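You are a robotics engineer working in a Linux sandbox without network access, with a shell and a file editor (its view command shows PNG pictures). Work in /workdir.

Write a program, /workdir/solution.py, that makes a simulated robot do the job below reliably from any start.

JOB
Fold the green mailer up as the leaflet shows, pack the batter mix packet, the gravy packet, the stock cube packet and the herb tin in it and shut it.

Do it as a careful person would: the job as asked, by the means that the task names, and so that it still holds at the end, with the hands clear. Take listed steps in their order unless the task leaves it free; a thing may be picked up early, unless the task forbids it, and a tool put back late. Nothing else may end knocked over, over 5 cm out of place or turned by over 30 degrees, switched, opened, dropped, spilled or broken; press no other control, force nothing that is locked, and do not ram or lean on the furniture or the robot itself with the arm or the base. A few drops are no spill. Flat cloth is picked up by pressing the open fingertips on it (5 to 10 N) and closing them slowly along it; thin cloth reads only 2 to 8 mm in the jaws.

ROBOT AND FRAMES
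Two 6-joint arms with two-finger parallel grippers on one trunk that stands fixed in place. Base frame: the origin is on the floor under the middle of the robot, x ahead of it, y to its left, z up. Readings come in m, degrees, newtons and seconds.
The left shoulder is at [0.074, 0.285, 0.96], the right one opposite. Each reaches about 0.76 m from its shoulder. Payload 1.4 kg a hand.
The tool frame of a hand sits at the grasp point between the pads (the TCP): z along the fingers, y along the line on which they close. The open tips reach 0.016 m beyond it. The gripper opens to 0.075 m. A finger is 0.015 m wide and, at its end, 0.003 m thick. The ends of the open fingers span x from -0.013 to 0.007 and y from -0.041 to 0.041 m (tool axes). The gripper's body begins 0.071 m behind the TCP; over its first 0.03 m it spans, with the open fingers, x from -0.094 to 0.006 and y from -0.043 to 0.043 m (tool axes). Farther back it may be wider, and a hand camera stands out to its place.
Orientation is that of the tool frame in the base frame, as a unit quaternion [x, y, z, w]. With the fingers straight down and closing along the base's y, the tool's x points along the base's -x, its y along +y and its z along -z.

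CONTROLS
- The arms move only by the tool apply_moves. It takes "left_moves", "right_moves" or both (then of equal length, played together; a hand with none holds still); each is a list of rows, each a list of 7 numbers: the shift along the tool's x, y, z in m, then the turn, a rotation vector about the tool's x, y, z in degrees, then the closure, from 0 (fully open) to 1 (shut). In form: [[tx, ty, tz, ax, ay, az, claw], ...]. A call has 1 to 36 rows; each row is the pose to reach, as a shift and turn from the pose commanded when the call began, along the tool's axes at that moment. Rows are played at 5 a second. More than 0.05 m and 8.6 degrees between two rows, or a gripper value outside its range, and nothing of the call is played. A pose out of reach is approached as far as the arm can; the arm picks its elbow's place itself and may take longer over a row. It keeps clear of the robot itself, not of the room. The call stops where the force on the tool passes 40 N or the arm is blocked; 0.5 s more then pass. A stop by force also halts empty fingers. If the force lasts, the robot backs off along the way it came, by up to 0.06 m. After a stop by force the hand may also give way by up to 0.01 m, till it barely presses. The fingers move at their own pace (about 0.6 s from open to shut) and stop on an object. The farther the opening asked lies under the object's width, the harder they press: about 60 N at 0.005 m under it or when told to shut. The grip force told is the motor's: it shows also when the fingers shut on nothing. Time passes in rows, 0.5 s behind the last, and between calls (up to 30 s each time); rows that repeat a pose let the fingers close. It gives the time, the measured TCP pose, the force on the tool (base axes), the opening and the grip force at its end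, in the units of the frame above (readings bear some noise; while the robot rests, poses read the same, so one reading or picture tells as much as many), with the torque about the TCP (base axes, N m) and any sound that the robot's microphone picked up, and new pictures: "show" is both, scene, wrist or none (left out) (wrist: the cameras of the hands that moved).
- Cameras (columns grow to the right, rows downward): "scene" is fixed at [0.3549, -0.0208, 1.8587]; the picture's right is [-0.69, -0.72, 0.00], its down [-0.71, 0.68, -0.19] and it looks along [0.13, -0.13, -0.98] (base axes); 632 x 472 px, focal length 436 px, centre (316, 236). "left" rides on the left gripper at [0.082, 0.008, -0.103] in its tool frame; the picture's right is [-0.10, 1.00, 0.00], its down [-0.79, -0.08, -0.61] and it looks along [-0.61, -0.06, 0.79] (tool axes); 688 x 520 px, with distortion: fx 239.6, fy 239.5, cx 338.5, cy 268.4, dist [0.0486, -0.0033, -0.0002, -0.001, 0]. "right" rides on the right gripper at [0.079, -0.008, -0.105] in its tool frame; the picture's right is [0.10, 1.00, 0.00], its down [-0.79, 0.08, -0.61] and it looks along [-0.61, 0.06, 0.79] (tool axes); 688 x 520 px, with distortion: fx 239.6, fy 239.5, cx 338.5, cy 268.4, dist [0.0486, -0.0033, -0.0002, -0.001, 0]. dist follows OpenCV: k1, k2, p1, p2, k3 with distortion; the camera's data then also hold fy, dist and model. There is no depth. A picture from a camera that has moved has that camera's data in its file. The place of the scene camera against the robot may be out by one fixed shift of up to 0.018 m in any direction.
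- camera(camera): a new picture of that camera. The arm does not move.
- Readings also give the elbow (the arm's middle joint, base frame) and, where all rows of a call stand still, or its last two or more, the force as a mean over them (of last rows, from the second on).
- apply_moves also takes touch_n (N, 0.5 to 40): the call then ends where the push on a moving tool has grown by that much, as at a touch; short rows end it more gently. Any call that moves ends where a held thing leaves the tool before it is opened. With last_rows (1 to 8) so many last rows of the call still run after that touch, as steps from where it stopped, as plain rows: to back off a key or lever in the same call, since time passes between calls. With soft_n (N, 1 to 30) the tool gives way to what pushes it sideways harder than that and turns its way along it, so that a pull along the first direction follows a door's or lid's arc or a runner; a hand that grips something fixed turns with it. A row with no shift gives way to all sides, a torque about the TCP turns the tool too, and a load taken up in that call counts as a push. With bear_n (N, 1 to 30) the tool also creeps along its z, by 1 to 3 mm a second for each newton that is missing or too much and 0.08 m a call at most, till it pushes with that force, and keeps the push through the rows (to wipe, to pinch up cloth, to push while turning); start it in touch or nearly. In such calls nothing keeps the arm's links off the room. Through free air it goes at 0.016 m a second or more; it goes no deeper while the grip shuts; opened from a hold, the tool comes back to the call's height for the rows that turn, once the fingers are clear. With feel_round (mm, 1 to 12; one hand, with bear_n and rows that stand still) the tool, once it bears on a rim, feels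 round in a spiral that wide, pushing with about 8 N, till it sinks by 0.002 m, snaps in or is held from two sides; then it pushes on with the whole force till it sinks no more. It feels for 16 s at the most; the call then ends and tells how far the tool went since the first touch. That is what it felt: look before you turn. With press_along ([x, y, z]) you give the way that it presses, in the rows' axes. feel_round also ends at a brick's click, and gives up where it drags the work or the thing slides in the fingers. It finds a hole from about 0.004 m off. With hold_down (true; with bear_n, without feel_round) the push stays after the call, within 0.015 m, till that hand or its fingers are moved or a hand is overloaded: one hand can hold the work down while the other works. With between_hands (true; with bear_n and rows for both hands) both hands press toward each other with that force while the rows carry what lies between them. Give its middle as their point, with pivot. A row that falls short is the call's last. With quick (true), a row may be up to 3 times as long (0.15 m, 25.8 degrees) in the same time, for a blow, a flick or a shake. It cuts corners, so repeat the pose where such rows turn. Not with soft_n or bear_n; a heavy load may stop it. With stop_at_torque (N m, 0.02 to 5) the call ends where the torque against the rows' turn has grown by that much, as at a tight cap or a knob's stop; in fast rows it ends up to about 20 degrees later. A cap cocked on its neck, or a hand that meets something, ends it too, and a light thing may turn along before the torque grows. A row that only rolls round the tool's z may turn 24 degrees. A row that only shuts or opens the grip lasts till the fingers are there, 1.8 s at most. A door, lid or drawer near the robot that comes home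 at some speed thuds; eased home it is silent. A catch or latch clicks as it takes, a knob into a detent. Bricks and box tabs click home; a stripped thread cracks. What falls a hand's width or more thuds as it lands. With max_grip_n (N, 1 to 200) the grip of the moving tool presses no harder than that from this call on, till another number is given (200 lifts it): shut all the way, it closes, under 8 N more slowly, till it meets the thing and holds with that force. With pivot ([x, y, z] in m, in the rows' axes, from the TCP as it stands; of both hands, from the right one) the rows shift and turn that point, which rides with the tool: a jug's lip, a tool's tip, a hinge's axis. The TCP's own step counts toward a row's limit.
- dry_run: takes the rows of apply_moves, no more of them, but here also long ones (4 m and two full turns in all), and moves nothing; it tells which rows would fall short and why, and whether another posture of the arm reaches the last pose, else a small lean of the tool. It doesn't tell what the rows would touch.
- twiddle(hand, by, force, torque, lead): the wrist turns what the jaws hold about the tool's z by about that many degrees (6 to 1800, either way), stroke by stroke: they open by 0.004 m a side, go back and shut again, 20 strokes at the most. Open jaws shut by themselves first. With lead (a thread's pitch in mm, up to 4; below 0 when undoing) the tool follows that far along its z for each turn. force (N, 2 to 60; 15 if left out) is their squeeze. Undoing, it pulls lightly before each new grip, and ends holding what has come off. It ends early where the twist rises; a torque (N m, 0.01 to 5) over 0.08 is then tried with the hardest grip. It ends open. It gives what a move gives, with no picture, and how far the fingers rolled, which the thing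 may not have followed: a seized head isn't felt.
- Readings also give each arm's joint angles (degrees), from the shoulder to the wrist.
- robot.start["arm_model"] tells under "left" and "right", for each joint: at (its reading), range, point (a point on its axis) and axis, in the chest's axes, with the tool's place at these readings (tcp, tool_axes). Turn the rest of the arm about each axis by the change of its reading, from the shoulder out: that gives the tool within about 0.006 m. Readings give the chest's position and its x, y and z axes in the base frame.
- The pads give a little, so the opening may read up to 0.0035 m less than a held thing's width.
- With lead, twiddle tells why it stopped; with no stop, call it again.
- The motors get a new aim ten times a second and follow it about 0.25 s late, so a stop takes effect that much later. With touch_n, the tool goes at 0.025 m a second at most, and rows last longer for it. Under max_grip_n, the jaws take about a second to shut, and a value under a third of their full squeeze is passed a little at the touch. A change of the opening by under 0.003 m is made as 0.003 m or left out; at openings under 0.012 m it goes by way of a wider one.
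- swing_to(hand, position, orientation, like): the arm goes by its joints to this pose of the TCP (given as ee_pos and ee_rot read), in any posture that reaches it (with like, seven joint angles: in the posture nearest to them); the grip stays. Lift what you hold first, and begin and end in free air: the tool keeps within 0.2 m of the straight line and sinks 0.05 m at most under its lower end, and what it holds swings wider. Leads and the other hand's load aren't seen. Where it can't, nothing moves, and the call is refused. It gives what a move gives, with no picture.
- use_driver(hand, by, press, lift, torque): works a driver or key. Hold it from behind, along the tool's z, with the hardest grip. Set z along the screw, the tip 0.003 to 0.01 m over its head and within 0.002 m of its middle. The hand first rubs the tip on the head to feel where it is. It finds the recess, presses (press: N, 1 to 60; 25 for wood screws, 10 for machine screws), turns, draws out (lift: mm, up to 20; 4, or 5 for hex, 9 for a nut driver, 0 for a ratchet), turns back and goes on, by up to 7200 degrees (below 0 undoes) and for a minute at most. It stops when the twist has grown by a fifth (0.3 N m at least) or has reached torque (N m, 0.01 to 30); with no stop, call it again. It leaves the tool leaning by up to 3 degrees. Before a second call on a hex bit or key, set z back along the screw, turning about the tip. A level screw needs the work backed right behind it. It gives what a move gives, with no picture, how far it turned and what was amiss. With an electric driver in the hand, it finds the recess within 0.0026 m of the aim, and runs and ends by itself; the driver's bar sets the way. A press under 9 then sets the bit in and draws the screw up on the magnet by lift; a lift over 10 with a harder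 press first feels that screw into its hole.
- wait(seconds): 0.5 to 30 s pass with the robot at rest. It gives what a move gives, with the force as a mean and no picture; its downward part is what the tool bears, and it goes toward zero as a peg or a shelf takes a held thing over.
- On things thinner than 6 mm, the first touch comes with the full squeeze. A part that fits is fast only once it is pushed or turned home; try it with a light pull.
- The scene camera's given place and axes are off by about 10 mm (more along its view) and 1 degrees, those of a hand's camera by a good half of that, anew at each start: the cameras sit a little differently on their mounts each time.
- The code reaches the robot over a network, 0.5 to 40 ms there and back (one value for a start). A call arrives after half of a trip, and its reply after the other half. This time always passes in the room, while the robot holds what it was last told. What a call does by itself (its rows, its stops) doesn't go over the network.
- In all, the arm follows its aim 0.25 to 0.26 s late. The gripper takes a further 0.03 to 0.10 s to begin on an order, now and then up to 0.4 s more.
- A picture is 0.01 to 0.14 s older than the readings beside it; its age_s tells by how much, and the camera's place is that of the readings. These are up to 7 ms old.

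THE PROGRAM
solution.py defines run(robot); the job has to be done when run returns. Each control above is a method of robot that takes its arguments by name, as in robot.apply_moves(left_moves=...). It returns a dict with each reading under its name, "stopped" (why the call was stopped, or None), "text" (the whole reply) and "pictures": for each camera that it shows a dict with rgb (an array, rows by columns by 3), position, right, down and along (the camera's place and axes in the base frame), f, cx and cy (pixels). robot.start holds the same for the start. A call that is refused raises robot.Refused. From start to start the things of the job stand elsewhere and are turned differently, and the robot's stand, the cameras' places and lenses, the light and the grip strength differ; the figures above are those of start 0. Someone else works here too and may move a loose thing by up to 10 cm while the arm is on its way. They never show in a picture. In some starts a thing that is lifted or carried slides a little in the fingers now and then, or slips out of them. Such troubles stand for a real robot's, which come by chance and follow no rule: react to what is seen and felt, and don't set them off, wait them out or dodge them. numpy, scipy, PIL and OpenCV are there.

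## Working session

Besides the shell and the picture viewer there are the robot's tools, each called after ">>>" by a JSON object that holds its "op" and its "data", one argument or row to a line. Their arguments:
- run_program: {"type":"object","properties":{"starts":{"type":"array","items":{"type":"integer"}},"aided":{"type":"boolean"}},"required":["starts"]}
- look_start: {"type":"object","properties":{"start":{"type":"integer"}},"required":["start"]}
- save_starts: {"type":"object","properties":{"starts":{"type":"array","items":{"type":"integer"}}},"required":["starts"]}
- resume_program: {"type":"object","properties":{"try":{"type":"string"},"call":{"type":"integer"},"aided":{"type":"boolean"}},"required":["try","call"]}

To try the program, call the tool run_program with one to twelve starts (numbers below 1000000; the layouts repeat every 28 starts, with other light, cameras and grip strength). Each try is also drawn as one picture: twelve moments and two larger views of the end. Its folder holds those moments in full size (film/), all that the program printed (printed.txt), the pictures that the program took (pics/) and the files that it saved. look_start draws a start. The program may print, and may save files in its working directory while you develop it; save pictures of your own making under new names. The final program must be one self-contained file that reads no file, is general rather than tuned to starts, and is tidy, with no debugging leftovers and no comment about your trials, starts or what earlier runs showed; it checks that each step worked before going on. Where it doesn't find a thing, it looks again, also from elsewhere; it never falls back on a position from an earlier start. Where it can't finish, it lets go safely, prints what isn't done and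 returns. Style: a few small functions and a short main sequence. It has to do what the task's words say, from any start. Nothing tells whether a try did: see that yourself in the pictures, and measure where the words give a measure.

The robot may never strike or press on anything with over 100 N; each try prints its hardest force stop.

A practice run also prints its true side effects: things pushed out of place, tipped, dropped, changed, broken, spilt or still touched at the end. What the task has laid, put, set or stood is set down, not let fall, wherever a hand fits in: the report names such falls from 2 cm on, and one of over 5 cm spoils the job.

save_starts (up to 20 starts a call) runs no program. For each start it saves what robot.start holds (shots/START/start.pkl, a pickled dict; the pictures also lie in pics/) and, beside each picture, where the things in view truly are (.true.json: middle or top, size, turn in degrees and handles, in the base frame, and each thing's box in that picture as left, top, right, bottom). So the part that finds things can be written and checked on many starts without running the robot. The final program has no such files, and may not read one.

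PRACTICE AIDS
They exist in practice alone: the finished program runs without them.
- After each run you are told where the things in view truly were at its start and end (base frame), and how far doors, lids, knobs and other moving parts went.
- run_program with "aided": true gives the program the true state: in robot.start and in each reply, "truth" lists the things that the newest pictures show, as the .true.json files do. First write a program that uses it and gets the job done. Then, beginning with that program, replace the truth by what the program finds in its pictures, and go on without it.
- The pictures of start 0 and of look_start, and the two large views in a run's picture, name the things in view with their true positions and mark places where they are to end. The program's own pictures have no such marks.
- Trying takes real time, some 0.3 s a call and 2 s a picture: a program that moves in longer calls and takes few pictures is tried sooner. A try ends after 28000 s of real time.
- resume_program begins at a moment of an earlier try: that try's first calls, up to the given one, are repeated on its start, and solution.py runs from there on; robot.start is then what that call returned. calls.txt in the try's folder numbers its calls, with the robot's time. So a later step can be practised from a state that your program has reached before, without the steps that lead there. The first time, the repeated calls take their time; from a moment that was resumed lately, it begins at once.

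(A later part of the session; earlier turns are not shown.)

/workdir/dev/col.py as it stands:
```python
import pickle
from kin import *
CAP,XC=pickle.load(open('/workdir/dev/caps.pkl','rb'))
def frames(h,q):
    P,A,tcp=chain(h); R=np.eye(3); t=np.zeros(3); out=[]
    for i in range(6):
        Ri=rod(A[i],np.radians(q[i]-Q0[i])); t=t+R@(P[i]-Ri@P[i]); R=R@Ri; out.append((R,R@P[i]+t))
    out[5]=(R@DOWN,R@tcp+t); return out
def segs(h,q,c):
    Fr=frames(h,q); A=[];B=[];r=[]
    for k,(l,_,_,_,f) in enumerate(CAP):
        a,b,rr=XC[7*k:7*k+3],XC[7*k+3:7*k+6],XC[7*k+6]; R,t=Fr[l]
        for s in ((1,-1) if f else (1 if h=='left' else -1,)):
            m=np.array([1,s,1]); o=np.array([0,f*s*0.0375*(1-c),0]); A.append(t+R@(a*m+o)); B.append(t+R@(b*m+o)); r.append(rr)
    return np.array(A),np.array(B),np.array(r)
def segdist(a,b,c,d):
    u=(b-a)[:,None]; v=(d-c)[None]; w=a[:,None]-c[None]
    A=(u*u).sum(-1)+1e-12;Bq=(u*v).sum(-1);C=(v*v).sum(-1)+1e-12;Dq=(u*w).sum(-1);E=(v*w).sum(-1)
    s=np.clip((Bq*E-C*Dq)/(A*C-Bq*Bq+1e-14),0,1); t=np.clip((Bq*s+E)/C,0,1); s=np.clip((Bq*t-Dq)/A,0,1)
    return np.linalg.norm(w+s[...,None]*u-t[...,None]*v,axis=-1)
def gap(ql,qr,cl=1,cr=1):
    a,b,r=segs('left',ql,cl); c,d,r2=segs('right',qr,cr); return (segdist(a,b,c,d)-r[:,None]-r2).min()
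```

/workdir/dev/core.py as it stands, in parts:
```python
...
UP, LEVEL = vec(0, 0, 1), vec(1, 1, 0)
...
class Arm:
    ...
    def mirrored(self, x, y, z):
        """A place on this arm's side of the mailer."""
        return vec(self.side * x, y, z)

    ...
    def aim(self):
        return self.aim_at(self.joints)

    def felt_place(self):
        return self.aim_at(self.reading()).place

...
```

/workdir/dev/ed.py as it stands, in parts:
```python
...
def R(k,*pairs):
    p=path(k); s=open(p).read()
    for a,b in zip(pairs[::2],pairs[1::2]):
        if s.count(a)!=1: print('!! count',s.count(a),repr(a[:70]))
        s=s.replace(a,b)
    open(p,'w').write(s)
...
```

```bash
cd /workdir; sed -n 1,420p src/e_fold.py
```

```text
# ---------------------------------------------------------------- finding and placing the mailer

SQUARE_ON = -90.0
BEST_SPOT = vec(385, 180, TABLE)
SURVEY = (
    {'left': ((340, 370, 130), (-90, -90, 15)), 'right': ((350, -60, 130), (90, 90, 15))},
    {'left': ((330, 300, 150), (0, 0, 20)), 'right': ((330, -10, 140), (20, 60, 30))},
    {'left': ((390, 280, 120), (80, -90, 40)), 'right': ((390, 20, 120), (-40, 80, 42))},
)


def repeat(rig, done, action, *arguments, tries=3):
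    """Do something, with more effort each time, till new pictures show that it is done. Tells whether they do.

    A hand that the action leaves pressing goes on holding the mailer.
    """
    for effort in range(tries):
        if done():
            return True
        try:
            action(rig, *arguments, effort)
        except Stopped as stop:
            print(f'Stopped in {action.__name__}: {stop}')
            let_go(rig)
        look_it_over(rig)
    return done()


def until(rig, done, action, *arguments):
    """Repeat something that the job can't go on without."""
    if not repeat(rig, done, action, *arguments, tries=5):
        raise Unfinished(action.__name__.replace('_', ' ') + " didn't work")


def look_it_over(rig):
    """Look at the mailer and, if it doesn't show as expected, again from farther off and with its walls in doubt."""
    arms = [rig.left, rig.right]
    for farther in (0, 45, 80, 20):
        try:
            for arm in arms:
                if not arm.is_pressing():
                    arm.stand_back(farther)
            expected = rig.tracker.frame()[0]
            rig.look()
            if np.linalg.norm(rig.from_base(expected)) < 70:
                return
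        except Stopped:
            let_go(rig)
            arms.reverse()
            rig.unsure += ['back', 'front']
    raise Unfinished("the mailer isn't to be seen")


def let_go(rig):
    for arm in rig.arms.values():
        if arm.is_pressing() or arm.crowding([arm.aim()]) > 200:
            with suppress(Stopped):
                arm.withdraw(min(arm.opening() + 27, FULL_GAP) * (arm.opening() > 1), 20 * UP - 70 * arm.aim().rot[:, 2])


def survey(rig):
    """Find the mailer, and look at it from several sides to learn the arms' errors."""
    rig.tracker.assume('place', [*BEST_SPOT[:2], SQUARE_ON], vec(20, 20, 5))
    views = []
    for poses in 2 * SURVEY:
        with suppress(Stopped):
            for hand, (place, leaning) in poses.items():
                rig.arms[hand].travel(rig.local(Aim(vec(*place), lean(*leaning), 0)))
            if not views:
                rig.tracker.locate([rig.view(camera) for camera in ('scene', *SIDE)], 260, 180)
            views += rig.look()
        if len(views) == 3 * len(SURVEY):
            rig.spot = free_spot(rig.tracker, views)
            return
    raise Unfinished("the mailer isn't to be seen")


def free_spot(tracker, views):
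    """A place for the flat mailer in good reach of both arms and clear of what isn't bare table."""
    grid = np.array([(x, y, TABLE) for x in range(310, 740, 8) for y in range(-110, 420, 8)])
    votes = np.zeros(len(grid))
    for view in views:
        lens = tracker.lens(view)[0]
        seen = view.shows(lens, tracker.balls(view), grid) & (tracker.shape().distance(grid) > 10)
        columns, rows = np.int32(view.pixels(lens, grid[seen])).T
        warmth = np.log(view.rgb[rows, columns] + 10.0) @ vec(1, 0, -1)
        if seen.any():
            votes[seen] += np.where(warmth < np.percentile(warmth, 65) - 0.22, 1, -1)
    taken = grid[votes > 0]
    spots = [BEST_SPOT + vec(x, y, 0) for x in range(-18, 1, 6) for y in range(0, 81, 8)]
    return min(spots, key=lambda spot: np.sum(Shape({}, spot, SQUARE_ON).distance(taken) < 28)
               + np.linalg.norm(spot - BEST_SPOT) / 6)


def lies_at(rig, spot):
    origin, yaw = rig.tracker.frame()
    return np.linalg.norm(origin - spot) < 16 and cos(yaw - SQUARE_ON) > cos(5)


def toward(rig, spot, share):
    """The shift and turn that take the mailer a share of the way to a spot."""
    yaw = rig.tracker.frame()[1]
    return share * rig.from_base(spot), rz(share * atan(sin(SQUARE_ON - yaw), cos(SQUARE_ON - yaw)))


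def reaching(arm, place):
    """Shut fingers at a place, leaning clear of the trunk near the shoulder, and out for more reach far from it."""
    distance, bearing = arm.from_shoulder(place)
    roll = bearing + arm.side * np.interp(distance, [380, 480], [15, 0])
    return Aim(place, lean(roll, bearing, np.interp(distance, [290, 360, 420, 620], [-28, 0, 0, 42])), 0)


def touch_down(rig, aims):
    """Lower the fingertips onto the table. Gives the heights at which the arms feel it, allowing for their give."""
    rig.move({arm: [shifted(aim, 16 * UP)] for arm, aim in aims.items()}, step=18, track=3, hold=3)
    rig.move({arm: [aim, Aim(force=-6 * UP)] for arm, aim in aims.items()}, step=5, force_step=3, hold=2, keep=True)
    return {arm: 1.4 * arm.felt_place()[2] + 1 for arm in aims}


NOTCHES = vec(((-171, 69), (171, -69)), ((-171, -69), (171, 69)), ((-100, 261), (171, -69)), ((-171, -69), (100, 261)))


def slide_blank(rig, effort):
    """Catch the flat blank between two fingertips in opposite notches, and slide it to its spot."""
    def at(arm, notch, clear, height, share=0):
        shift, rot = toward(rig, rig.spot, share)
        return reaching(arm, shift + rot @ vec(*notch + clear * np.sign(notch), height))

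    def lead(share, **options):
        rot = toward(rig, rig.spot, share)[1]
        rig.move({arm: [shifted(at(arm, notch, 0, table[arm], share), ahead[arm])._replace(
            force=rot @ vec(*-1.5 * np.sign(notch), -2.5))] for arm, notch in notches.items()}, **options)

    notches = min((dict(zip(rig.arms.values(), pair)) for pair in NOTCHES), key=lambda notches: sum(
        arm.crowding([at(arm, notch, 15, 50, share) for share in (0, 0.5, 1)], False) for arm, notch in notches.items()))
    for arm, notch in notches.items():
        arm.travel(at(arm, notch, 14, 80))
    rig.look()
    table = touch_down(rig, {arm: at(arm, notch, 14, 0) for arm, notch in notches.items()})
    ahead = dict.fromkeys(notches, vec(0, 0, 0))
    lead(0, step=5)
    way = max(np.linalg.norm(at(arm, notch, 0, 0, 1).place[:2] - notch) for arm, notch in notches.items())
    for share in np.minimum(np.arange(20, way + 70, 20) / way, 1):
        lead(share, step=7, hold=0)
        for arm in notches:
            ahead[arm] = np.clip(0.4 * ahead[arm] + 0.5 * (arm.aim().place - arm.felt_place()) * LEVEL, -20, 20)
    rig.move({arm: [at(arm, notch, 4, 12, 1)._replace(force=NO_FORCE), at(arm, notch, 10, 60, 1)]
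              for arm, notch in notches.items()}, step=16, force_step=1.5, hold=0)
    rig.tracker.assume('place', [*rig.spot[:2], SQUARE_ON], vec(10, 10, 3))


def carry_mailer(rig, spot, effort):
    def carrying(held):
        return [Aim(shift + rot @ held.place + 2 * UP, rot @ held.rot, 0, NO_FORCE)
                for shift, rot in (toward(rig, spot, share) for share in (0, 0.5, 1))]

    arm = min(rig.arms.values(), key=lambda arm: arm.crowding(carrying(on_front(arm, 40, 90)), False) // 300)
    arm.other.stand_back()
    grip_front(arm, 40, 3)
    arm.move(*carrying(arm.aim()), step=10, turn_step=3, track=2, most=7 + effort, hold=3)
    rig.tracker.assume('place', [*spot[:2], SQUARE_ON], vec(10, 10, 3))
    arm.withdraw(gap=30)


def bring_to(rig, spot):
    repeat(rig, lambda: lies_at(rig, spot), carry_mailer, spot)


# ---------------------------------------------------------------- holding the mailer

def bear_down(arm, aim, force):
    """Lower the fingertips onto the card and keep pressing."""
    arm.move(Aim(aim.place + 10 * UP), step=15, track=3)
    if force > 10 and arm.joints[2] < 31:
        raise Stopped('the arm is stretched too far to press')
    arm.move(aim, Aim(force=-3 * UP), step=4, track=2, most=1.5)
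    arm.move(Aim(force=-force * UP), force_step=4, hold=2, keep=True)


def press_on(arm, aim, force):
    arm.lead_with()
    arm.approach(shifted(aim, 40 * (UP - aim.rot[:, 2])))
    bear_down(arm, aim, force)


def on_front(arm, x, angle):
    inward = 90 + 90 * arm.side
    return Aim(Shape({'front': angle}).point('front', arm.side * x, -106.5), rx(90 - angle) @ lean(inward, inward, 31))


def grip_front(arm, x, force):
    """Take the front wall by its top, hold it upright and press it down."""
    arm.lead_with()
    arm.approach(shifted(on_front(arm, x, arm.rig.angle('front')), 75 * UP)._replace(gap=38))
    arm.move(on_front(arm, x, arm.rig.angle('front')), step=15, track=3)
    arm.grip(0, 50)
    arm.move(on_front(arm, x, 89)._replace(force=-force * UP), force_step=3)


def hold_floor(rig, place, rot, gap=0):
    if not rig.right.is_pressing():
        press_on(rig.right, Aim(vec(*place, CARD), rot, gap), 19)


def tip_up(arm, pivot, angle):
    """Lift the gripped front wall, so that the mailer tips about a line across it. Gives the aim that sets it down."""
    held, line = arm.aim(), vec(0, pivot, 0)
    arm.move(Aim(force=NO_FORCE), Aim(line + rx(-angle) @ (held.place - line), rx(-angle) @ held.rot),
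             step=12, force_step=5, track=4, hold=2)
    return held


# ---------------------------------------------------------------- the front and back walls

def expect_wall(rig, wall):
    """Folding a wall far over bends its ears back."""
    rig.expect(wall, 89)
    for hand in SIDE:
        rig.expect(f'{hand} {wall} ear', -28)


def pinch_up_wing(rig, effort):
    """Stand one finger behind the flat left wing's crease, and prise its edge up with the other."""
    def tipped(angle):
        return turn([0, angle, 0]) @ lean(90, 90, 20)

    arm, press, squeeze = rig.left, 16 + 2.5 * effort, 11 + 1.7 * effort
    arm.lead_with(FULL_GAP / 2)
    arm.approach(Aim(vec(-161, 208, 60), tipped(-2), FULL_GAP))
    touch_down(rig, {arm: Aim(vec(-161, 208, 0))})
    arm.lead_with(-20)
    arm.move(Aim(force=-press * UP), force_step=4)
    arm.grip(0, squeeze)
    arm.lead_with(-arm.opening() / 2)
    arm.move(Aim(force=vec(0.35 * squeeze, 0, -press)), Aim(rot=tipped(48)), turn_step=2.5)
    rig.expect('left wing', 20)
    arm.grip(FULL_GAP, rows=3)
    start = arm.aim().place
    arm.move(Aim(force=NO_FORCE), Aim(start + vec(-10, 0, 30), tipped(22)), Aim(start + 70 * UP, tipped(0)),
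             force_step=5, hold=0)


def hold_floor_for_back(rig):
    hold_floor(rig, (40, -13), lean(130, 130, 32), 46)


def lift_lid(rig, effort):
    """Slip a finger under the lifted wing and swing the lid up once, so that it stays off the table."""
    def at(angle):
        bearing = np.interp(angle, [10, 50], [40, 15])
        return Aim(vec(-105, 66.5 + 145 * cos(angle), 3 + 145 * sin(angle)), lean(90 + bearing, bearing, 64))

    until(rig, lambda: rig.angle('left wing') > 14, pinch_up_wing)
    arm, rot = rig.left, at(0).rot
    hold_floor_for_back(rig)
    arm.lead_with(-np.sign(rot[2, 1]) * FULL_GAP / 2)
    arm.approach(Aim(vec(-165, 170, 70), rot, FULL_GAP))
    arm.move(Aim(vec(-165, 170, 22)))
    arm.move(Aim(vec(-160, 175, 4)), step=5, track=2, most=2)
    arm.move(Aim(vec(-108, 212, 4)), step=8, track=3, most=2)
    rig.expect('back', 35)
    arm.move(*map(at, range(6, 79 + 6 * effort, 6)), step=16, track=3)
    rig.wait(3)
    arm.move(at(60), at(45), at(28), Aim(at(28).place + vec(-80, -20, 0)), hold=0)


def lift_front_edge(rig, effort):
    """Rock the blank onto its raised lid, prop the front edge up with a finger, and press the floor down again."""
    def at(angle, force):
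        edge = vec(-36, -66.5 - 65 * cos(angle), 65 * sin(angle))
        rot = lean(0, 90, np.interp(angle, [25, 70], [30, 10]))
        return Aim(edge + np.interp(angle, [25, 70], [27, 14]) * rot[:, 2], rot, FULL_GAP, vec(0, force, 0))

    until(rig, lambda: rig.angle('back') > 26, lift_lid)
    let_go(rig)
    rig.right.stand_back()
    arm, on_floor = rig.left, Aim(vec(53, -10, CARD), lean(90, 180, 42), 0)
    arm.lead_with(-FULL_GAP / 2)
    arm.approach(Aim(vec(-36, -140, 110), lean(0, 90, 15), FULL_GAP))
    press_on(rig.right, Aim(vec(80, 115, CARD), lean(60, 135, 42), 0), 3)
    rig.right.withdraw()
    arm.move(Aim(vec(-36, -120, 55), at(25, 0).rot), at(25, 0), step=12, track=3)
    rig.right.move(shifted(on_floor, 70 * UP))
    rig.expect('front', 35)
    bear_down(rig.right, on_floor, 19)
    arm.move(*(at(angle, 5) for angle in np.linspace(25, 72 + 4 * effort, 5)), step=8, track=3, hold=3)
    arm.move(at(45, 0), Aim(at(45, 0).place + vec(0, -20, 60)), step=15, hold=0)
    rig.right.withdraw()


def raise_front(rig, effort):
    """Get a finger under the lifted edge and push the wall far past upright, as it springs back."""
    def at(angle, clear=0.0):
        rot = lean(0, 45, np.interp(angle, [45, 135], [6, 25]))
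        if angle > 85:
            return Aim(vec(-30, -66.5 - 54 * cos(angle - 2), 1.5 + 54 * sin(angle - 2)), rot, FULL_GAP, NO_FORCE)
        edge = vec(-30, -67.5 - clear - 65 * cos(angle), 1.5 + 65 * sin(angle))
        return Aim(edge + 12 * rot[:, 2], rot, FULL_GAP, NO_FORCE)

    def pushing(angle):
        way = angle + np.interp(angle, [15, 70], [45, 0])
        return at(angle)._replace(force=np.interp(angle, [30, 60, 100, 150], [8, 4, 3, 6]) * vec(0, sin(way), cos(way)))

    until(rig, lambda: rig.angle('front') > 16, lift_front_edge)
    arm = rig.left
    hold_floor(rig, (22, 33), lean(105, 178, 42))
    arm.lead_with(-FULL_GAP / 2)
    arm.approach(shifted(at(rig.angle('front'), 10), 55 * UP))
    start = min(rig.angle('front'), 85)
    arm.move(at(start, 10), step=12, track=3)
    arm.move(at(start)._replace(force=vec(0, 6, 0)), step=5)
    expect_wall(rig, 'front')
    arm.move(*map(pushing, np.linspace(start + 5, 151 + 2 * effort, 16)), step=10, track=2, most=5, hold=3)
    rig.wait(3)
    arm.move(*map(at, (130, 100, 85, 70)), Aim(at(70, 5).place + 50 * UP), step=15, force_step=4, hold=0)
    rig.right.withdraw()


def raise_back(rig, effort):
    """Reach under the lid and push it over toward the front wall, then press the back wall itself down."""
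    def at(angle, x=-78, lever=120, press=0):
        bearing = np.interp(angle, [20, 60, 120], [25, 10, 0])
        return Aim(vec(x, 66.5 + lever * cos(angle), 3 + lever * sin(angle)),
                   lean(90 + bearing, bearing, np.interp(angle, [90, 130, 145], [58, 48, 28])), 0,
                   press * vec(0, 0.1, -1))

    def swing(start, end, **options):
        arm.move(*(at(angle, lever=np.interp(angle, [20, 65, 134], [120, 145, 105]))
                   for angle in np.linspace(start, end, 9)[1:]), **options)

    bring_to(rig, rig.spot)
    until(rig, lambda: rig.angle('back') > 16, lift_lid)
    arm, start = rig.left, max(rig.angle('back') - 17, 8)
    hold_floor_for_back(rig)
    arm.approach(shifted(at(start, -180), 35 * UP))
    arm.move(at(start, -175), at(start), step=8, track=3)
    rig.expect('back', 60)
    swing(start, 103, step=18, track=3, hold=12)
    swing(103, 45)
    rig.right.withdraw()
    hold_floor(rig, (160, -25), lean(100, 180, 34))
    swing(45, 134, step=18, track=3)
    expect_wall(rig, 'back')
    arm.move(at(137, -55, 82, 3), at(140, -35, 56, 6), at(151 + 2 * effort, -35, 54, 11),
             step=8, turn_step=6, track=2, most=5, hold=3)
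    rig.wait(3)
    arm.move(at(130, -45, 60), at(100, -60, 80), at(75, -78, 100), Aim(at(72, -190).place + 20 * UP, lean(115, 25, 50)),
             force_step=4, hold=0)
    rig.right.withdraw()


# ---------------------------------------------------------------- ears and wings

FLAPS = {   # where a finger pushes each flap, how far, and how the tool leans at first and at last
    'left front ear': ((-149, -90.5), 154, lean(170, 0, 10), lean(170, 0, 10)),
    'right front ear': ((149, -90.5), 154, lean(180, 180, 30), lean(180, 180, 30)),
    'left back ear': ((-149, 88), 154, lean(110, 15, 42), lean(160, 90, 40)),
    'right back ear': ((149, 88), 163, lean(90, 180, 42), lean(48, 115, 39)),
    'left wing': ((-136, 195), 152, lean(110, 15, 38), lean(140, 80, 42)),
    'right wing': ((136, 195), 161, lean(90, 180, 42), lean(55, 115, 42)),
}
EARS, FOLDED_IN = ('back ear', 'front ear'), 83
WATCHING_WING = Aim(vec(170, -10, 170), lean(30, 170, 35), 0)


def fold_flap(arm, name, effort):
    """Push a flap round its crease, far enough to spring back to a right angle."""
    rig, (spot, farthest, first_lean, last_lean) = arm.rig, FLAPS[name]

    def at(angle, clear=5):
        shape = rig.shape({name: angle, 'lid': lid + is_wing * np.interp(angle, [90, 155], [0, -18])})
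        place, crease = shape.point(name, *spot, -clear), shape.hinges[CREASES.index(name)][1]
        return Aim(place + crease * max(24 - place[2], 0) / crease[2],
                   blend(first_lean, last_lean, np.clip((angle - 25) / 115, 0, 1)), 0)

    start, lid, is_wing = rig.angle(name), rig.angle('lid'), 'wing' in name
    behind = shifted(at(start), -34 * rig.shape({name: max(start - 8, 0)}).inward(name) * LEVEL)
    arm.approach(shifted(behind, -70 * first_lean[:, 2]))
    arm.move(behind, step=20, track=2, hold=0)
    rig.expect(name, 90)
    rig.tracker.loosen('lid', 6 * is_wing)
    arm.move(*map(at, np.linspace(start - 4, farthest + 3 * effort, 12)), step=13, turn_step=8, track=2, hold=2)
    rig.wait(3)
    arm.move(*map(at, range(133, 84, -16)), step=20, turn_step=8, hold=0)
    arm.move(shifted(arm.aim(), 25 * UP - 55 * arm.aim().rot[:, 2]), hold=0)


def crease_wing(arm, name):
    """Take a wing by its faces and twist it forward. A push on the uncreased wing might fold the lid instead."""
    def at(angle, gap=0):
        inward = 90 + (90 - angle) * arm.side
        return Aim(rig.shape({name: angle}).point(name, arm.side * 119, 200),
                   rx(rig.angle('lid')) @ lean(inward, inward, 36), gap)

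    rig = arm.rig
    astride = at(rig.angle(name), 46)
    arm.approach(shifted(astride, arm.mirrored(65, 0, 45)))
    arm.move(astride, step=15, track=3)
    arm.grip(0, 40)
    rig.expect(name, 42)
    arm.move(*map(at, (25, 45, 65, 85)), turn_step=7, track=3, hold=3)
    arm.move(at(50), turn_step=8)
    arm.withdraw(30, -60 * arm.aim().rot[:, 2])


def fold_flaps(rig, arm, names, effort):
    let_go(rig)
    grip_front(arm.other, 80 if arm.side > 0 else 72, 9)
    arm.other.hold_fast()
    rig.unsure += {arm.other.hand + ' front ear'} - rig.tracker.locked
    for name in names:
        if 'wing' in name and rig.angle(name) < 30:
            crease_wing(arm, name)
        if rig.angle(name) < FOLDED_IN:
            fold_flap(arm, name, effort)
    arm.other.withdraw(gap=30)
```

```bash
cd /workdir; sed -n 420,704p src/e_fold.py; cat src/g_main.py
```

```text
def fold_in(rig, arm, flaps):
    names = [f'{arm.hand} {flap}' for flap in flaps]
    until(rig, lambda: min(map(rig.angle, names)) >= FOLDED_IN, fold_flaps, arm, names)


def fold_on_both_sides(rig, flaps):
    for arm in (rig.right, rig.left):
        bring_to(rig, rig.spot)
        fold_in(rig, arm, flaps)


def fold_wings(rig):
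    rig.right.post = WATCHING_WING
    fold_on_both_sides(rig, ['wing'])


# ---------------------------------------------------------------- the side walls

WALL_LEAN = 24


def room_by_wing(arm):
    return arm.rig.shape().point(arm.hand + ' wing', arm.side * 140, 167)[1] - 63.5


def flatten_wing(rig, arm, effort):
    """Bend a wing back out of the side wall's way."""
    rot = {'left': lean(160, 75, 40), 'right': lean(48, 115, 40)}[arm.hand]
    hold_for_side(arm)
    arm.approach(Aim(arm.mirrored(150, 0, 165), rot, 0))
    rig.expect(arm.hand + ' wing', 0)
    arm.move(Aim(arm.mirrored(138, 30, 148)), Aim(arm.mirrored(138, 100 + 7 * effort, 148)), step=12, track=3)
    rig.wait(2)
    arm.move(Aim(arm.mirrored(140, 40, 150)), Aim(arm.mirrored(170, 0, 165)), hold=0)


def set_back(rig, arm, effort):
    """Push the lid by its wing till the back wall is just short of upright: its ears lie down, its wing keeps clear."""
    def at(angle, clear):
        place = rig.shape({'back': angle}).point(arm.hand + ' wing', arm.side * 121, 194, 2 - way * (14.5 + clear))
        return Aim(place, lean(90, 90 + 80 * arm.side, 42), 0)

    start = rig.angle('back')
    way, end = (1, 87 + 2 * effort) if start < 85 else (-1, 92 - 1.5 * effort)
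    hold_for_side(arm)
    arm.approach(shifted(at(start, 13), arm.mirrored(70, -10, 25)))
    arm.move(at(start, 13), step=15, track=3)
    rig.expect('back', 86)
    arm.move(at(end, 0), step=8, track=2, hold=3)
    arm.move(at(end, 12), shifted(at(end, 12), arm.mirrored(80, 0, 15)), hold=0)


def hold_for_side(arm):
    if not arm.other.is_pressing():
        grip_front(arm.other, 45, 14)
    arm.other.hold_fast()


SIDE_ROLLING = (   # the angles of the outer wall, top and inner wall; the jaws' tilt and gap; the force
    (30, 10, 8, 42, 0, 2), (45, 12, 9, 33, 0, 2), (60, 14, 9, 27, 15, 2.5), (75, 15, 10, 24, 30, 2.5),
    (90, 18, 10, 25, 46, 4), (90, 35, 10, 26, 64, 5), (90, 52, 10, 27, 74, 4), (90, 70, 10, 25, 66, 4),
    (90, 86, 10, 20, 60, 4), (90, 100, 10, 15, 57, 4), (90, 100, 25, 12, 54, 3), (90, 96, 42, 8, 51, 3),
    (90, 92, 60, 4, 46, 3))
SIDE_ROLLING_AGAIN = ((70, 45, 45, 38, 75, 2), (90, 52, 20, 32, 72, 2), *SIDE_ROLLING[7:])


def pushing_side(arm, outer, top, inner, tilt, gap=0, force=0):
    """The jaws across a side wall, one finger pushing on its inner wall, the hand leaning clear of the lid."""
    shape, panel = Shape(side_folded(arm.hand, outer, top, inner)), arm.hand + ' inner'
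    rot = rx(np.interp(outer, [30, 75], [0, WALL_LEAN])) @ lean(90, 90 + 90 * arm.side, tilt)
    place = shape.point(panel, arm.side * 222, np.interp(outer, [30, 75], [-35, -12]), -2)
    return Aim(place - arm.side * gap / 2 * rot[:, 1], rot, gap, force * shape.inward(panel))


def expect_side(arm, *angles):
    for crease, angle in side_folded(arm.hand, *angles).items():
        arm.rig.tracker.assume(crease, angle, 4)
    arm.rig.unsure.append(arm.hand + ' outer')


def crease_side(rig, arm, effort):
    """Tip the mailer to get a finger under its flat side, and raise that part of the way.

    In a second try the finger goes under the outer wall itself, as one of the creases beyond it may have given first.
    """
    def at(*row):
        aim = pushing_side(arm, *row)
        return shifted(aim, (arm.mirrored(108, 0, 8) - aim.place) * (0.4, 0, 0.4) * min(effort, 1))

    under = at(4.5, 0, 0, 50)
    outside = under._replace(place=arm.mirrored(262, -35, 10))
    hold_for_side(arm)
    arm.approach(shifted(outside, arm.mirrored(5, 0, 53)))
    arm.move(outside, step=15, track=3)
    held = tip_up(arm.other, 66.5, 19 + 2 * effort)
    arm.move(under, step=10, track=3, most=2)
    expect_side(arm, 38, 1, 1)
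    rig.move({arm: [at(10, 4, 3, 50, 0, 2)], arm.other: [Aim(*held[:2]), held]}, step=8, force_step=4)
    arm.move(*(at(*row) for row in SIDE_ROLLING[:4]), step=10, turn_step=8, track=3, hold=4)
    arm.move(at(45, 0, 0, 35), Aim(arm.mirrored(250, -30, 85)), Aim(arm.mirrored(250, -30, 130)),
             step=20, turn_step=8, force_step=4, hold=0)


def is_curled(arm):
    return arm.rig.angle(arm.hand + ' top') + arm.rig.angle(arm.hand + ' inner') > 40


def roll_side(rig, arm):
    """Push the side up by its inner wall and, if nothing is in its way, bend that over the ears between the jaws."""
    outer, top, inner = map(rig.angle, side_folded(arm.hand, 0, 0, 0))
    if is_curled(arm):
        rows, away = [(outer - 5, top, inner, 45, FULL_GAP), *SIDE_ROLLING_AGAIN], arm.mirrored(30, 0, 30)
    else:
        rows, away = [(np.clip(outer - 14, 4.5, 28), 0, 0, 44), *SIDE_ROLLING], arm.mirrored(40, 0, 5)
    path, rising = [pushing_side(arm, *row) for row in rows], sum(row[0] < 80 for row in rows)
    arm.approach(shifted(path[0], away + arm.mirrored(15, 0, 50)))
    arm.move(shifted(path[0], away), grip=15, hold=0)
    arm.move(*path[:rising], step=10, turn_step=8, track=2, hold=0)
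    if np.linalg.norm(arm.felt_place() - arm.aim().place) > 16:
        arm.move(*path[rising - 2::-1], shifted(path[0], away), hold=0)
        return False
    expect_side(arm, 50, 55, 50)
    arm.move(*path[rising:], step=10, turn_step=8, track=2, hold=0)
    return True


def astride_wall(arm, height, tilt, gap):
    return Aim(arm.mirrored(103, -10, height), rx(WALL_LEAN) @ lean(90, 90 + 90 * arm.side, tilt), gap, NO_FORCE)


def squeeze_side(rig, arm):
    """Squeeze the doubled wall, rocking the jaws till its tabs click into the floor. Tells whether it is closed."""
    arm.move(astride_wall(arm, 28, -4, 32), step=4)
    for squeeze in (25, 25, 32, 40, 25, 45) if arm.felt_place()[2] < 48 else ():
        arm.grip(0, squeeze, rows=4)
        arm.move(astride_wall(arm, 30, 11, 0), astride_wall(arm, 30, -10, 0), turn_step=2.5, hold=2)
        arm.grip(arm.opening() + 7, rows=3)
        arm.move(astride_wall(arm, 36, -1, arm.gap), step=10, track=2)
        arm.grip(0, 8)
        if arm.opening() < (11.5 if rig.clicks[arm.hand] >= 2 else 6.5):
            break
    return 6.5 < arm.opening() < 11.5


def press_side_home(rig, arm, effort):
    """Press on the inner edge of a doubled wall's top, so that its tabs sink into their slots."""
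    let_go(rig)
    rig.right.stand_back(90)
    top = Aim(arm.mirrored(101 - 2 * (-1) ** effort, 0, 70), lean(0, 90 - 90 * arm.side, 8), 38)
    press_on(rig.left, top, 22 + 2 * effort)
    rig.left.withdraw()


def fold_side(rig, arm, effort):
    def is_creased():
        return rig.angle(arm.hand + ' outer') > 25 and rig.shape().point(arm.hand + ' inner', arm.side * 243, 0)[2] > 45

    rig.listening_to = arm.hand
    if rig.angle(arm.hand + ' outer') > 82:
        return press_side_home(rig, arm, effort)
    if not is_curled(arm):
        fold_in(rig, arm, EARS)
    until(rig, lambda: rig.angle(arm.hand + ' wing') < 7, flatten_wing, arm)
    until(rig, is_creased, crease_side, arm)
    until(rig, lambda: rig.angle('back') > 83 and room_by_wing(arm) > 1.5 * effort, set_back, arm)
    hold_for_side(arm)
    if roll_side(rig, arm) and squeeze_side(rig, arm):
        expect_side(arm, 90, 81, 98)
        arm.withdraw(gap=38)
    else:
        arm.withdraw(FULL_GAP, arm.mirrored(50, 0, 75))


def side_is_home(rig, hand):
    return rig.angle(hand + ' outer') > 82 and rig.clicks[hand] >= 2


def fold_side_walls(rig):
    for arm in (rig.right, rig.left):
        bring_to(rig, rig.spot)
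        until(rig, lambda: side_is_home(rig, arm.hand), fold_side, arm)
        rig.tracker.lock({**side_folded(arm.hand, 90, 81, 98), arm.hand + ' front ear': 90, arm.hand + ' back ear': 90})
        let_go(rig)
        look_it_over(rig)
    rig.tracker.lock({'front': 89, 'back': 90})


# ---------------------------------------------------------------- the tuck flap and the lid

OVER_LID = lean(180, 0, 15)
WATCHING_LID = Aim(vec(230, -62, 150), lean(210, 210, 30), 0)


def hold_right_wall(rig):
    """Press on the right wall's narrow top, and feel whether the fingertips stay on it."""
    arm = rig.right
    for x in (101.5, 97.5, 105.5, 93.5):
        press_on(arm, Aim(vec(x, 25, 68), lean(90, 175, 38), 0), 8)
        if arm.felt_place()[2] > 58:
            arm.move(Aim(force=-18 * UP), force_step=4, hold=2, keep=True)
            if arm.felt_place()[2] > 50:
                return
        arm.withdraw()
    raise Stopped('the fingertips slip off the right wall')


def lid_lowered(rig):
    return rig.angle('back') + rig.angle('lid') - 90


def crease_tuck(rig, effort):
    """Take the tuck flap by its faces and twist it forward."""
    def at(angle, gap=0, press=4):
        lid = np.interp(angle, [start, 80], [resting, -6])
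        shape = Shape({'back': 90, 'lid': lid, 'tuck': angle - lid})
        return Aim(shape.point('tuck', 10, 274.7), rx(angle) @ OVER_LID, gap, -press * UP)

    bring_to(rig, rig.spot)
    arm, resting = rig.left, lid_lowered(rig)
    start = np.clip(resting + rig.angle('tuck'), 8, 60)
    hold_right_wall(rig)
    astride = at(start, 52, 0)
    arm.approach(shifted(astride, rx(start) @ vec(-140, 0, 45)))
    arm.move(shifted(astride, rx(start) @ vec(-70, 0, 15)), astride, step=16, track=3)
    arm.grip(0, 40)
    rig.expect('tuck', 46)
    arm.move(*map(at, np.linspace(start + 10, 82 + 2 * effort, 6)), step=12, turn_step=6, track=3, hold=3)
    rig.wait(2)
    arm.move(at(55, 0, 0), turn_step=8, force_step=4)
    arm.withdraw(30, -65 * arm.aim().rot[:, 2])
    rig.right.withdraw()


def press_lid_home(rig):
    """Press on the lid near its tuck flap, and give its crease time to set."""
    press_on(rig.left, Aim(rig.shape().point('lid', 0, 243, -2), OVER_LID, 0), 15)
    rig.wait(4)
    rig.left.withdraw()


def swing_lid_shut(rig, effort):
    """Fold the tuck flap under with one finger, carry the lid down with both in the jaws, and press it home."""
    def folding(angle, force=0.0, clear=3):
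        shape = Shape({'back': 90, 'lid': np.interp(angle, [50, 85, 140], [resting, lid + 3, lid]), 'tuck': angle})
        place = shape.point('tuck', 25, np.interp(angle, [50, 90], [292, 298.7]), -clear) + rx(slant) @ vec(0, 32, 0)
        return Aim(place, rx(slant) @ OVER_LID, 64, force * (shape.inward('tuck') - UP / 3))

    def carrying(angle, tilt, gap, force, inward=0):
        shape = Shape({'back': 90.5, 'lid': angle})
        return Aim(shape.point('lid', 25, 224.7, -2) - rx(tilt) @ vec(0, gap / 2, 0), rx(tilt) @ OVER_LID, gap,
                   force * shape.inward('lid') - inward * rx(angle) @ UP)

    until(rig, lambda: rig.angle('tuck') > 35, crease_tuck)
    arm, start, resting = rig.left, rig.angle('tuck'), lid_lowered(rig)
    if resting > 66 and resting + start > 165:
        return press_lid_home(rig)
    lid = np.clip(resting - 8, 0, 45)
    slant = max(5, lid - 12)
    hold_right_wall(rig)
    arm.approach(shifted(folding(start, 0, 22), 15 * UP))
    arm.move(folding(start, 0, 22), folding(start), step=10, track=3)
    rig.expect('lid', 35)
    rig.expect('tuck', 85)
    arm.move(*(folding(angle, np.interp(angle, [55, 90], [0, 5])) for angle in np.linspace(start + 20, 140, 6)),
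             step=8, track=2)
    arm.move(carrying(lid + 2, slant, 38, 2, 5), step=4, hold=0, grip=40)
    arm.move(*(carrying(angle, max(slant, angle - 28), 38, 3.5, 3) for angle in np.linspace(lid + 10, 62, 7)),
             step=12, hold=0)
    arm.move(carrying(74, 40, 38, 4, 2), carrying(78, 20, 40, 4), carrying(81, 0, 44, 4), carrying(83, -8, 60, 4),
             step=4, hold=0)
    arm.move(carrying(88, -4, 75, 6), carrying(90, 0, 75, 12), step=5, force_step=3, hold=3)
    if arm.felt_place()[2] < 72:
        rig.tracker.assume('lid', 90, 1)
    arm.withdraw(shift=140 * UP)
    rig.right.withdraw()


def shut_lid(rig):
    rig.right.post = WATCHING_LID
    until(rig, lambda: lid_lowered(rig) > 80, swing_lid_shut)
    with suppress(Stopped):
        press_lid_home(rig)
    let_go(rig)
    look_it_over(rig)


# ---------------------------------------------------------------- the job

STEPS = (
    ('find the mailer', survey),
    ('lay it within reach', lambda rig: repeat(rig, lambda: lies_at(rig, rig.spot), slide_blank, tries=5)),
    ('fold the front wall', lambda rig: until(rig, lambda: rig.angle('front') > 84, raise_front)),
    ('fold the back wall', lambda rig: until(rig, lambda: rig.angle('back') > 82, raise_back)),
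    ('fold the ears in', lambda rig: fold_on_both_sides(rig, EARS)),
    ('fold the side walls', fold_side_walls),
    ('pack the packets and the tin', pack),
    ("fold the lid's wings", fold_wings),
    ('fold the tuck flap and shut the lid', shut_lid),
)


def run(robot):
    rig = Rig(robot)
    for number, (_, step) in enumerate(STEPS):
        try:
            step(rig)
        except (Unfinished, Stopped, robot.Refused) as trouble:
            print(f'Gave up ({trouble}). Not done:', '; '.join(name for name, _ in STEPS[number:]))
            let_go(rig)
            return
    print('The mailer is folded, packed and shut.')
```

```bash
cd /workdir; cat dev/wrap.py; cat dev/b2.sh; cat dev/brief.sh; cat dev/seg.sh; grep -n "doubt" src/*.py
```

```text
"""appended to the core for development runs: logging, saved views, checkpoints"""
import sys,os,pickle,traceback,time
sys.path.insert(0,'/workdir/dev')
from col import gap as _armgap
_TRUE={'front':'front wall','back':'back wall','lid':'lid','tuck':'tuck flap'}; _AB={'front':'F','back':'B','lid':'Lid','tuck':'Tk'}
for _h in SIDE:
    for _n,_a,_t in(('front ear','Fe','front ear'),('back ear','Be','back ear'),('wing','W','lid wing'),('outer','O','outer wall'),('top','T','wall top'),('inner','I','inner wall')):
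        _TRUE[f'{_h} {_n}']=f'{_h} {_t}'; _AB[f'{_h} {_n}']=_h[0].upper()+_a
class _D: n=0; truth={}; shown={}; now={}; m=None; dep=0; t0=time.time(); where={}
def _log(*a):
    with open('log.txt','a') as f: print(*a,file=f)
def _f(v): return ' '.join(str(int(round(x))) for x in v)
def _tag():
    fr=sys._getframe(2); names=[]
    while fr:
        n=fr.f_code.co_name
        if not n.startswith(('_','<')) and n not in('move','until','run','grip'): names.append(n)
        if n=='run': break
        fr=fr.f_back
    return '<'.join(names[:2] if names and names[0] in('withdraw','press_on','travel','approach') else names[:1])
class _Robot:
    def __init__(s,r): s.r=r; s.start=r.start; s.Refused=r.Refused; s.see(r.start)
    def see(s,r):
        _D.now={t['name'].replace('green mailer ',''):t for t in r.get('truth',[])}; _D.truth.update(_D.now)
    def __getattr__(s,k):
        def call(**kw):
            r=getattr(s.r,k)(**kw); _D.n+=1; s.see(r)
            for a,b in r.items():
                if 'out of reach' in a or 'leant' in a or a=='heard' or (a=='stopped' and b): _log(f'   !#{_D.n}',a[:40],str(b)[:110])
            if r.get('stopped') and 'blocked' in r['stopped']: open('blocked.txt','a').write(r['text']+'\n')
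            if 'left_ee_pos' in r:
                g=_armgap(read_joints(r,'left'),read_joints(r,'right'),1-r['left_finger_gap']/.075,1-r['right_finger_gap']/.075)
                if g<.008: _log(f'   !#{_D.n} GAP',round(g*1000))
            return r
        return call
def _changes():
    t=''; m=_D.now.get('green mailer')
    if m:
        v=vec(m['centre'][0]*1000,m['centre'][1]*1000,m['yaw'])
        if _D.m is None: _D.m=v
        d=v-_D.m
        if abs(d).max()>1.9 or m['tilt']>2: t+=f" M+({_f(rz(-v[2])@vec(d[0],d[1],0)+d[2]*UP)} t{m['tilt']})"; _D.m=v
    for k,n in _TRUE.items():
        if n in _D.now and abs(_D.now[n]['now']-_D.shown.get(k,0))>1.9: _D.shown[k]=_D.now[n]['now']; t+=f" {_AB[k]}={_D.shown[k]:.0f}"
    for n,x in _D.now.items():
        if 'packet' in n or 'tin' in n or 'tray' in n:
            v=vec(*(1000*vec(*x['centre'])-TABLE*UP),x.get('yaw',0),x.get('tilt',0))
            if abs(v-_D.where.setdefault(n,v)).max()>3: _D.where[n]=v; t+=f' {n[:5]}({_f(v)})'
    return t
def _state(arm):
    a,b=arm.aim(),arm.aim_at(arm.reading())
    return f"{arm.hand[0]}({_f(b.place)}) e({_f(b.place-a.place)}) F({_f(vec(*arm.rig.reply[arm.hand+'_contact_force'])@arm.rig.axes())}) g{arm.opening():.0f}"
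_move,_grip,_update,_until,_near,_play=Rig.move,Arm.grip,Tracker.update,repeat,nearest_joints,Rig.play
def _m(s,paths,**k):
    _D.miss=0; _D.tag=_tag()
    try: _move(s,paths,**k)
    finally:
        c=_changes()
        if c or _D.miss or not _D.tag.startswith(('travel','withdraw')) or any(np.linalg.norm(a.felt_place()-a.aim().place)>14 for a in paths):
            _log(f'#{_D.n} {_D.tag}',' '.join(_state(a) for a in paths)+c,f'IK!{_D.miss:.0f}' if _D.miss else '')
def _p(s,orders,grip=None):
    _play(s,orders,grip)
    if any(v in getattr(_D,'tag','') for v in VERBOSE): _log(f'     #{_D.n}',' '.join(_state(a) for a in s.arms.values() if a in orders[0] or a.is_pressing())+_changes())
def _g(s,*a,**k):
    _D.tag=''; _grip(s,*a,**k)
    if not _tag().startswith('withdraw'): _log(f'#{_D.n} grip',_state(s)+_changes())
def _nj(hand,place,rot,point,errors):
    q=_near(hand,place,rot,point,errors); e=np.linalg.norm(turn_between(posture(hand,q+errors(q)).rot,rot))
    if e>1: _D.miss=max(getattr(_D,'miss',0),e)
    return q
def _u(T,views,unsure,touched):
    os.makedirs('v',exist_ok=True); t0=time.process_time()
    pack=lambda v:{**{k:(tuple(x) if k=='given' else x) for k,x in v.__dict__.items() if k not in('green','tint','rgb')},'rgb':cv2.imencode('.png',v.rgb)[1]}
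    pickle.dump(([pack(v) for v in views],{k:x for k,x in T.__dict__.items()},list(unsure),touched,_D.truth),open(f'v/{_D.n}.pkl','wb'))
    res=[]; st=Tracker.settle
    def spy(*a): res.append(st(*a)); return res[-1]
    tip=lambda v:(lambda P:rz(-T.frame()[1])@(P.tcp+P.rot@FINGERTIP-T.frame()[0]))(posture(v.camera,v.joints[v.camera]+T.joint_errors(v.camera,v.joints[v.camera])))
    a=tip(views[-1]) if views[-1].camera!='scene' else 0
    Tracker.settle=spy
    try: ok=_update(T,views,unsure,touched)
    finally: Tracker.settle=st
    t=f"#{_D.n} LOOK {''.join(v.camera[0] for v in views)} {' '.join(f'{x:.2f}' for x in res)}"
    if len(views)==1 and views[0].camera!='scene': t+=f' d({_f(tip(views[0])-a)})'
    else: t+=f" at({_f(T['place'])})"
    m=_D.truth.get('green mailer')
    if m: t+=f" err({_f(T['place']-vec(m['centre'][0]*1000,m['centre'][1]*1000,m['yaw']))})"
    for k,n in _TRUE.items():
        tr=_D.truth.get(n,{}).get('now')
        if k in unsure or (tr is not None and abs(T[k][0]-tr)>7 and len(views)>1 and _AB[k][1:] not in('T','I')): t+=f" {_AB[k]}~{T[k][0]:.0f}"+(f"/{tr:.0f}" if tr is not None else '')
    _log(t+_changes()); return ok
def _save(rig,name):
    os.makedirs('st',exist_ok=True)
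    arms={h:{k:(tuple(x) if k in('told','post') else x) for k,x in a.__dict__.items() if k!='rig'} for h,a in rig.arms.items()}
    own={k:x for k,x in rig.__dict__.items() if k not in('robot','arms','left','right','tracker')}; own['set_in']={tuple(k):x for k,x in rig.set_in.items()}; own['reply']={k:x for k,x in rig.reply.items() if k!='pictures'}
    pickle.dump((own,arms,rig.tracker.__dict__,_D.step,_D.n,_D.truth),open(f'st/{_D.n}.pkl','wb'))
    _log(f'== #{_D.n} {name} t={rig.reply["clock"]:.0f} real={time.time()-_D.t0:.0f}')
class _Halt(BaseException): pass
def repeat(rig,done,action,*args,**k):
    def _act(*a):
        name=' '.join([action.__name__]+[x if isinstance(x,str) else x.hand if isinstance(x,Arm) else x.name[:5] for x in args if isinstance(x,(str,Arm,Item))]+[str(a[-1])])
        _save(rig,name)
        if STOP and re.search(STOP,name): raise _Halt
        action(*a)
    _act.__name__=action.__name__; return _until(rig,done,_act,*args,**k)
Rig.move,Arm.grip,Tracker.update,nearest_joints,Rig.play=_m,_g,_u,_nj,_p
def _load(rig,path):
    own,arms,T,first,_D.n,_D.truth=pickle.load(open(path,'rb')); rig.__dict__.update(own); rig.tracker.__dict__.update(T)
    for h,a in arms.items(): rig.arms[h].__dict__.update(a); rig.arms[h].told=Aim(*a['told']); rig.arms[h].post=Aim(*rig.arms[h].post)
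    _D.shown={k:_D.truth[n]['now'] for k,n in _TRUE.items() if n in _D.truth}; return first
def run(robot):
    rig=Rig(_Robot(robot)); first=_load(rig,RESUME) if RESUME else 0
    try:
        for _D.step in range(first,len(STEPS)):
            if _D.step in SKIP: continue
            if _D.step>first: _save(rig,'STEP '+STEPS[_D.step][0])
            STEPS[_D.step][1](rig)
        _save(rig,'END')
    except _Halt: pass
    except Exception as e: _log('EXC',repr(e),[(x.name,x.lineno) for x in traceback.extract_tb(e.__traceback__) if not x.name.startswith(('_','until'))][-4:])
    print(open('log.txt').read().strip().split('\n')[-1][:200])
_find,_fit,_packed=find,fit_top,is_packed
def is_packed(rig,item):
    r=_packed(rig,item); x,m=_D.truth.get(item.name),_D.truth.get('green mailer'); t=f'PACK #{_D.n} {item.name[:5]} {r}'
    if x and m: t+=f" true({_f(rz(-m['yaw'])@(vec(*x['centre'])-m['centre'])*1000)} y{(x['yaw']-m['yaw']+90)%180-90:.0f} t{x['tilt']})"
    if item in rig.set_in: _log(t)
    return r
def fit_top(*a): r=_fit(*a); _D.sc.append(r.score); return r
def find(rig,view,item,plane,reach):
    _D.sc=[]; top=_find(rig,view,item,plane,reach)
    t=f'#{_D.n} FIND {view.camera[0]} {item.name[:5]} '+'/'.join(f'{x:.2f}' for x in _D.sc); x=_D.truth.get(item.name)
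    if top:
        yaw=atan(top.rot[1,0],top.rot[0,0]); t+=f' at({_f(top.place)} {yaw:.0f})'
        if x: t+=f" err({_f(rig.to_base(top.place)[:2]-1000*vec(*x['centre'][:2]))} {(yaw+rig.tracker.frame()[1]-x['yaw']+90)%180-90:.0f})"
    os.makedirs('f',exist_ok=True); cv2.imwrite(f'f/{_D.n}_{item.name[:4]}.png',view.rgb[...,::-1])
    pickle.dump(({k:(tuple(x) if k=='given' else x) for k,x in view.__dict__.items() if k not in('green','tint','rgb')},tuple(rig.lens(view)),tuple(plane),reach),open(f'f/{_D.n}_{item.name[:4]}.pkl','wb'))
    _log(t); return top
RESUME=STOP=None; VERBOSE=(); SKIP=()
def mark(*names):
    "checkpoints before these functions"
    for n in names:
        def _w(*a,_f0=globals()[n],_n=n):
            _save(a[0] if isinstance(a[0],Rig) else a[0].rig,'before '+_n)
            if STOP and re.search(STOP,'before '+_n): raise _Halt
            return _f0(*a)
        globals()[n]=_w
def snap(rig,name,cams=('scene','left','right')):
    "pictures for the developer alone"
    t={}
    for c in cams:
        im=rig.robot.camera(camera=c)['pictures'][c]['rgb']; t.update(_D.now); cv2.imwrite(f'snap_{name}_{c}.png',(im if c=='scene' else im[::-1,::-1])[...,::-1])
    _log('SNAP',name,' '.join(f"{_AB[k]}={t[n]['now']}" for k,n in _TRUE.items() if n in t))
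def peek(rig,*names):
    "true angles for the developer alone"
    t={}
    for c in('scene','left','right'):
        if all(_TRUE[k] in t for k in names): break
        rig.robot.camera(camera=c); t.update(_D.now)
    _log('      PEEK',' '.join(f"{_AB[k]}={t[_TRUE[k]]['now']}" for k in names if _TRUE[k] in t))
# only what departs from the plain run
bash /workdir/dev/brief.sh $1 52 | sed -E 's/#[0-9]+ (slide_blank|raise_front|lift_front_edge|lift_lid|pinch_up_wing|raise_back|fold_flaps [RL]|fold_side [RL]|crease_side [RL]|set_back R|flatten_wing L|carry_mailer|swing_lid_shut|crease_tuck|pack_item [a-z ]{5})\|/./g; s/!#[0-9]+ heard click, click\|/cc/g; s/stopped stopped in row [0-9]+/stop/g; s/!#[0-9]+ GAP ?/G/g' | cut -c1-${2:-500} | paste - -
# usage: brief.sh RUN -> one line of checkpoints for each start, and the warnings
for d in /workdir/runs/$1_start*; do echo "--- $(basename $d)"; grep -E "^==|^EXC|   !#" $d/log.txt | grep -v STEP | sed -E 's/ t=[0-9]+ real=[0-9]+//; s/^== //; s/ 0$//; s/^ +//; s/out of reach, approached as fa?r?/OOR/; s/ right/ R/; s/ left/ L/' | cut -c1-${2:-70} | tr '\n' '|'; echo; done
# usage: seg.sh RUN_startS FROM TO [exclude regex]
awk -v a=$2 -v b=$3 '{if(match($0,/#[0-9]+/)){n=substr($0,RSTART+1,RLENGTH-1)+0}} n>=a&&n<=b' /workdir/runs/$1/log.txt | grep -vE "${4:-^$}" | sed -E 's/ real=[0-9]+//; s/ err\([^)]*\)//; s/ \(the readings.*//; s/; the commanded.*//' | if [ -z "$ITEMS" ]; then sed -E 's/ (batte|gravy|stock|herb )\([^)]*\)//g'; else cat; fi | cut -c1-170
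src/c_track.py:142:        doubts = {'place': vec(30, 30, 10), 'scene': vec(14, 14, 20, 1, 1, 1)}
src/c_track.py:143:        doubts.update({name: vec(0.3) for name in CREASES})
src/c_track.py:144:        doubts.update({f'{hand} {name}': doubt for hand in SIDE for name, doubt in ARM_DOUBTS.items()})
src/c_track.py:145:        ends = np.cumsum([len(doubt) for doubt in doubts.values()])
src/c_track.py:146:        self.part = {name: slice(end - len(doubt), end) for (name, doubt), end in zip(doubts.items(), ends)}
src/c_track.py:148:        self.cover = np.diag(np.concatenate(list(doubts.values())) ** 2)
src/c_track.py:154:    def assume(self, name, value, doubt):
src/c_track.py:158:        self.loosen(name, doubt)
src/c_track.py:165:    def loosen(self, name, doubt):
src/c_track.py:167:        self.cover[part, part] += np.diag(np.atleast_1d(doubt) ** 2)
src/c_track.py:169:    def doubt(self, name):
src/e_fold.py:38:    """Look at the mailer and, if it doesn't show as expected, again from farther off and with its walls in doubt."""
```

```bash
cd /workdir/dev; sed -n 163,175p ../src/c_track.py; cat > /tmp/e1.py <<'EOF'
from ed import *
R('e',
"    return {arm: 1.4 * arm.felt_place()[2] + 1 for arm in aims}",
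"    return {arm: arm.felt_place()[2] + 3 for arm in aims}",
'''    """Catch the flat blank between two fingertips in opposite notches, and slide it to its spot."""''',
'''    """Catch the flat blank between two fingertips in opposite notches, and slide it to its spot.

    A fingertip that trails wedges itself against the table, so it is led higher the more it trails.
    """''',
"            ahead[arm] = np.clip(0.4 * ahead[arm] + 0.5 * (arm.aim().place - arm.felt_place()) * LEVEL, -20, 20)\n",
"""            lag = (arm.aim().place - arm.felt_place()) * LEVEL
            ahead[arm] = np.clip(0.4 * ahead[arm] + 0.5 * lag, -20, 20) * LEVEL + 0.2 * max(np.linalg.norm(lag) - 12, 0) * UP
""",
"    outside = under._replace(place=arm.mirrored(262, -35, 10))",
"    outside = under._replace(place=arm.mirrored(262, -35, 12))",
)
EOF
python3 /tmp/e1.py; cd ..; bash dev/seg.sh 132_start102 700 900 | grep -n -E "hold_right|bear_down|press_on|stopped|==" | head -50
```

```text
            self.assume(crease, angle, 0.2)

    def loosen(self, name, doubt):
        part = self.part[name]
        self.cover[part, part] += np.diag(np.atleast_1d(doubt) ** 2)

    def doubt(self, name):
        return np.sqrt(np.diag(self.cover)[self.part[name]])

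    def angles(self):
        return {name: self[name][0] for name in CREASES}

    def frame(self):
35:== #764 STEP fold the lid's wings t=1005
36:== #764 carry_mailer 0 t=1005
43:== #786 fold_flaps right 0 t=1039
61:== #832 fold_flaps left 0 t=1106
79:== #878 STEP fold the tuck flap and shut the lid t=1172
80:== #878 swing_lid_shut 0 t=1172
81:== #878 crease_tuck 0 t=1172
83:#882 bear_down r(100 25 78) e(-1 0 0) F(0 0 1) g0 
84:#885 bear_down r(103 23 63) e(2 -2 -5) F(1 -4 2) g0 
85:#886 bear_down r(104 23 61) e(3 -2 -7) F(1 -2 6) g0 
86:#887 hold_right_wall r(105 22 59) e(3 -3 -9) F(1 -2 17) g0 Traceback (most recent call last):
  File "/tmp/e1.py", line 1, in <module>
    from ed import *
ModuleNotFoundError: No module named 'ed'
```

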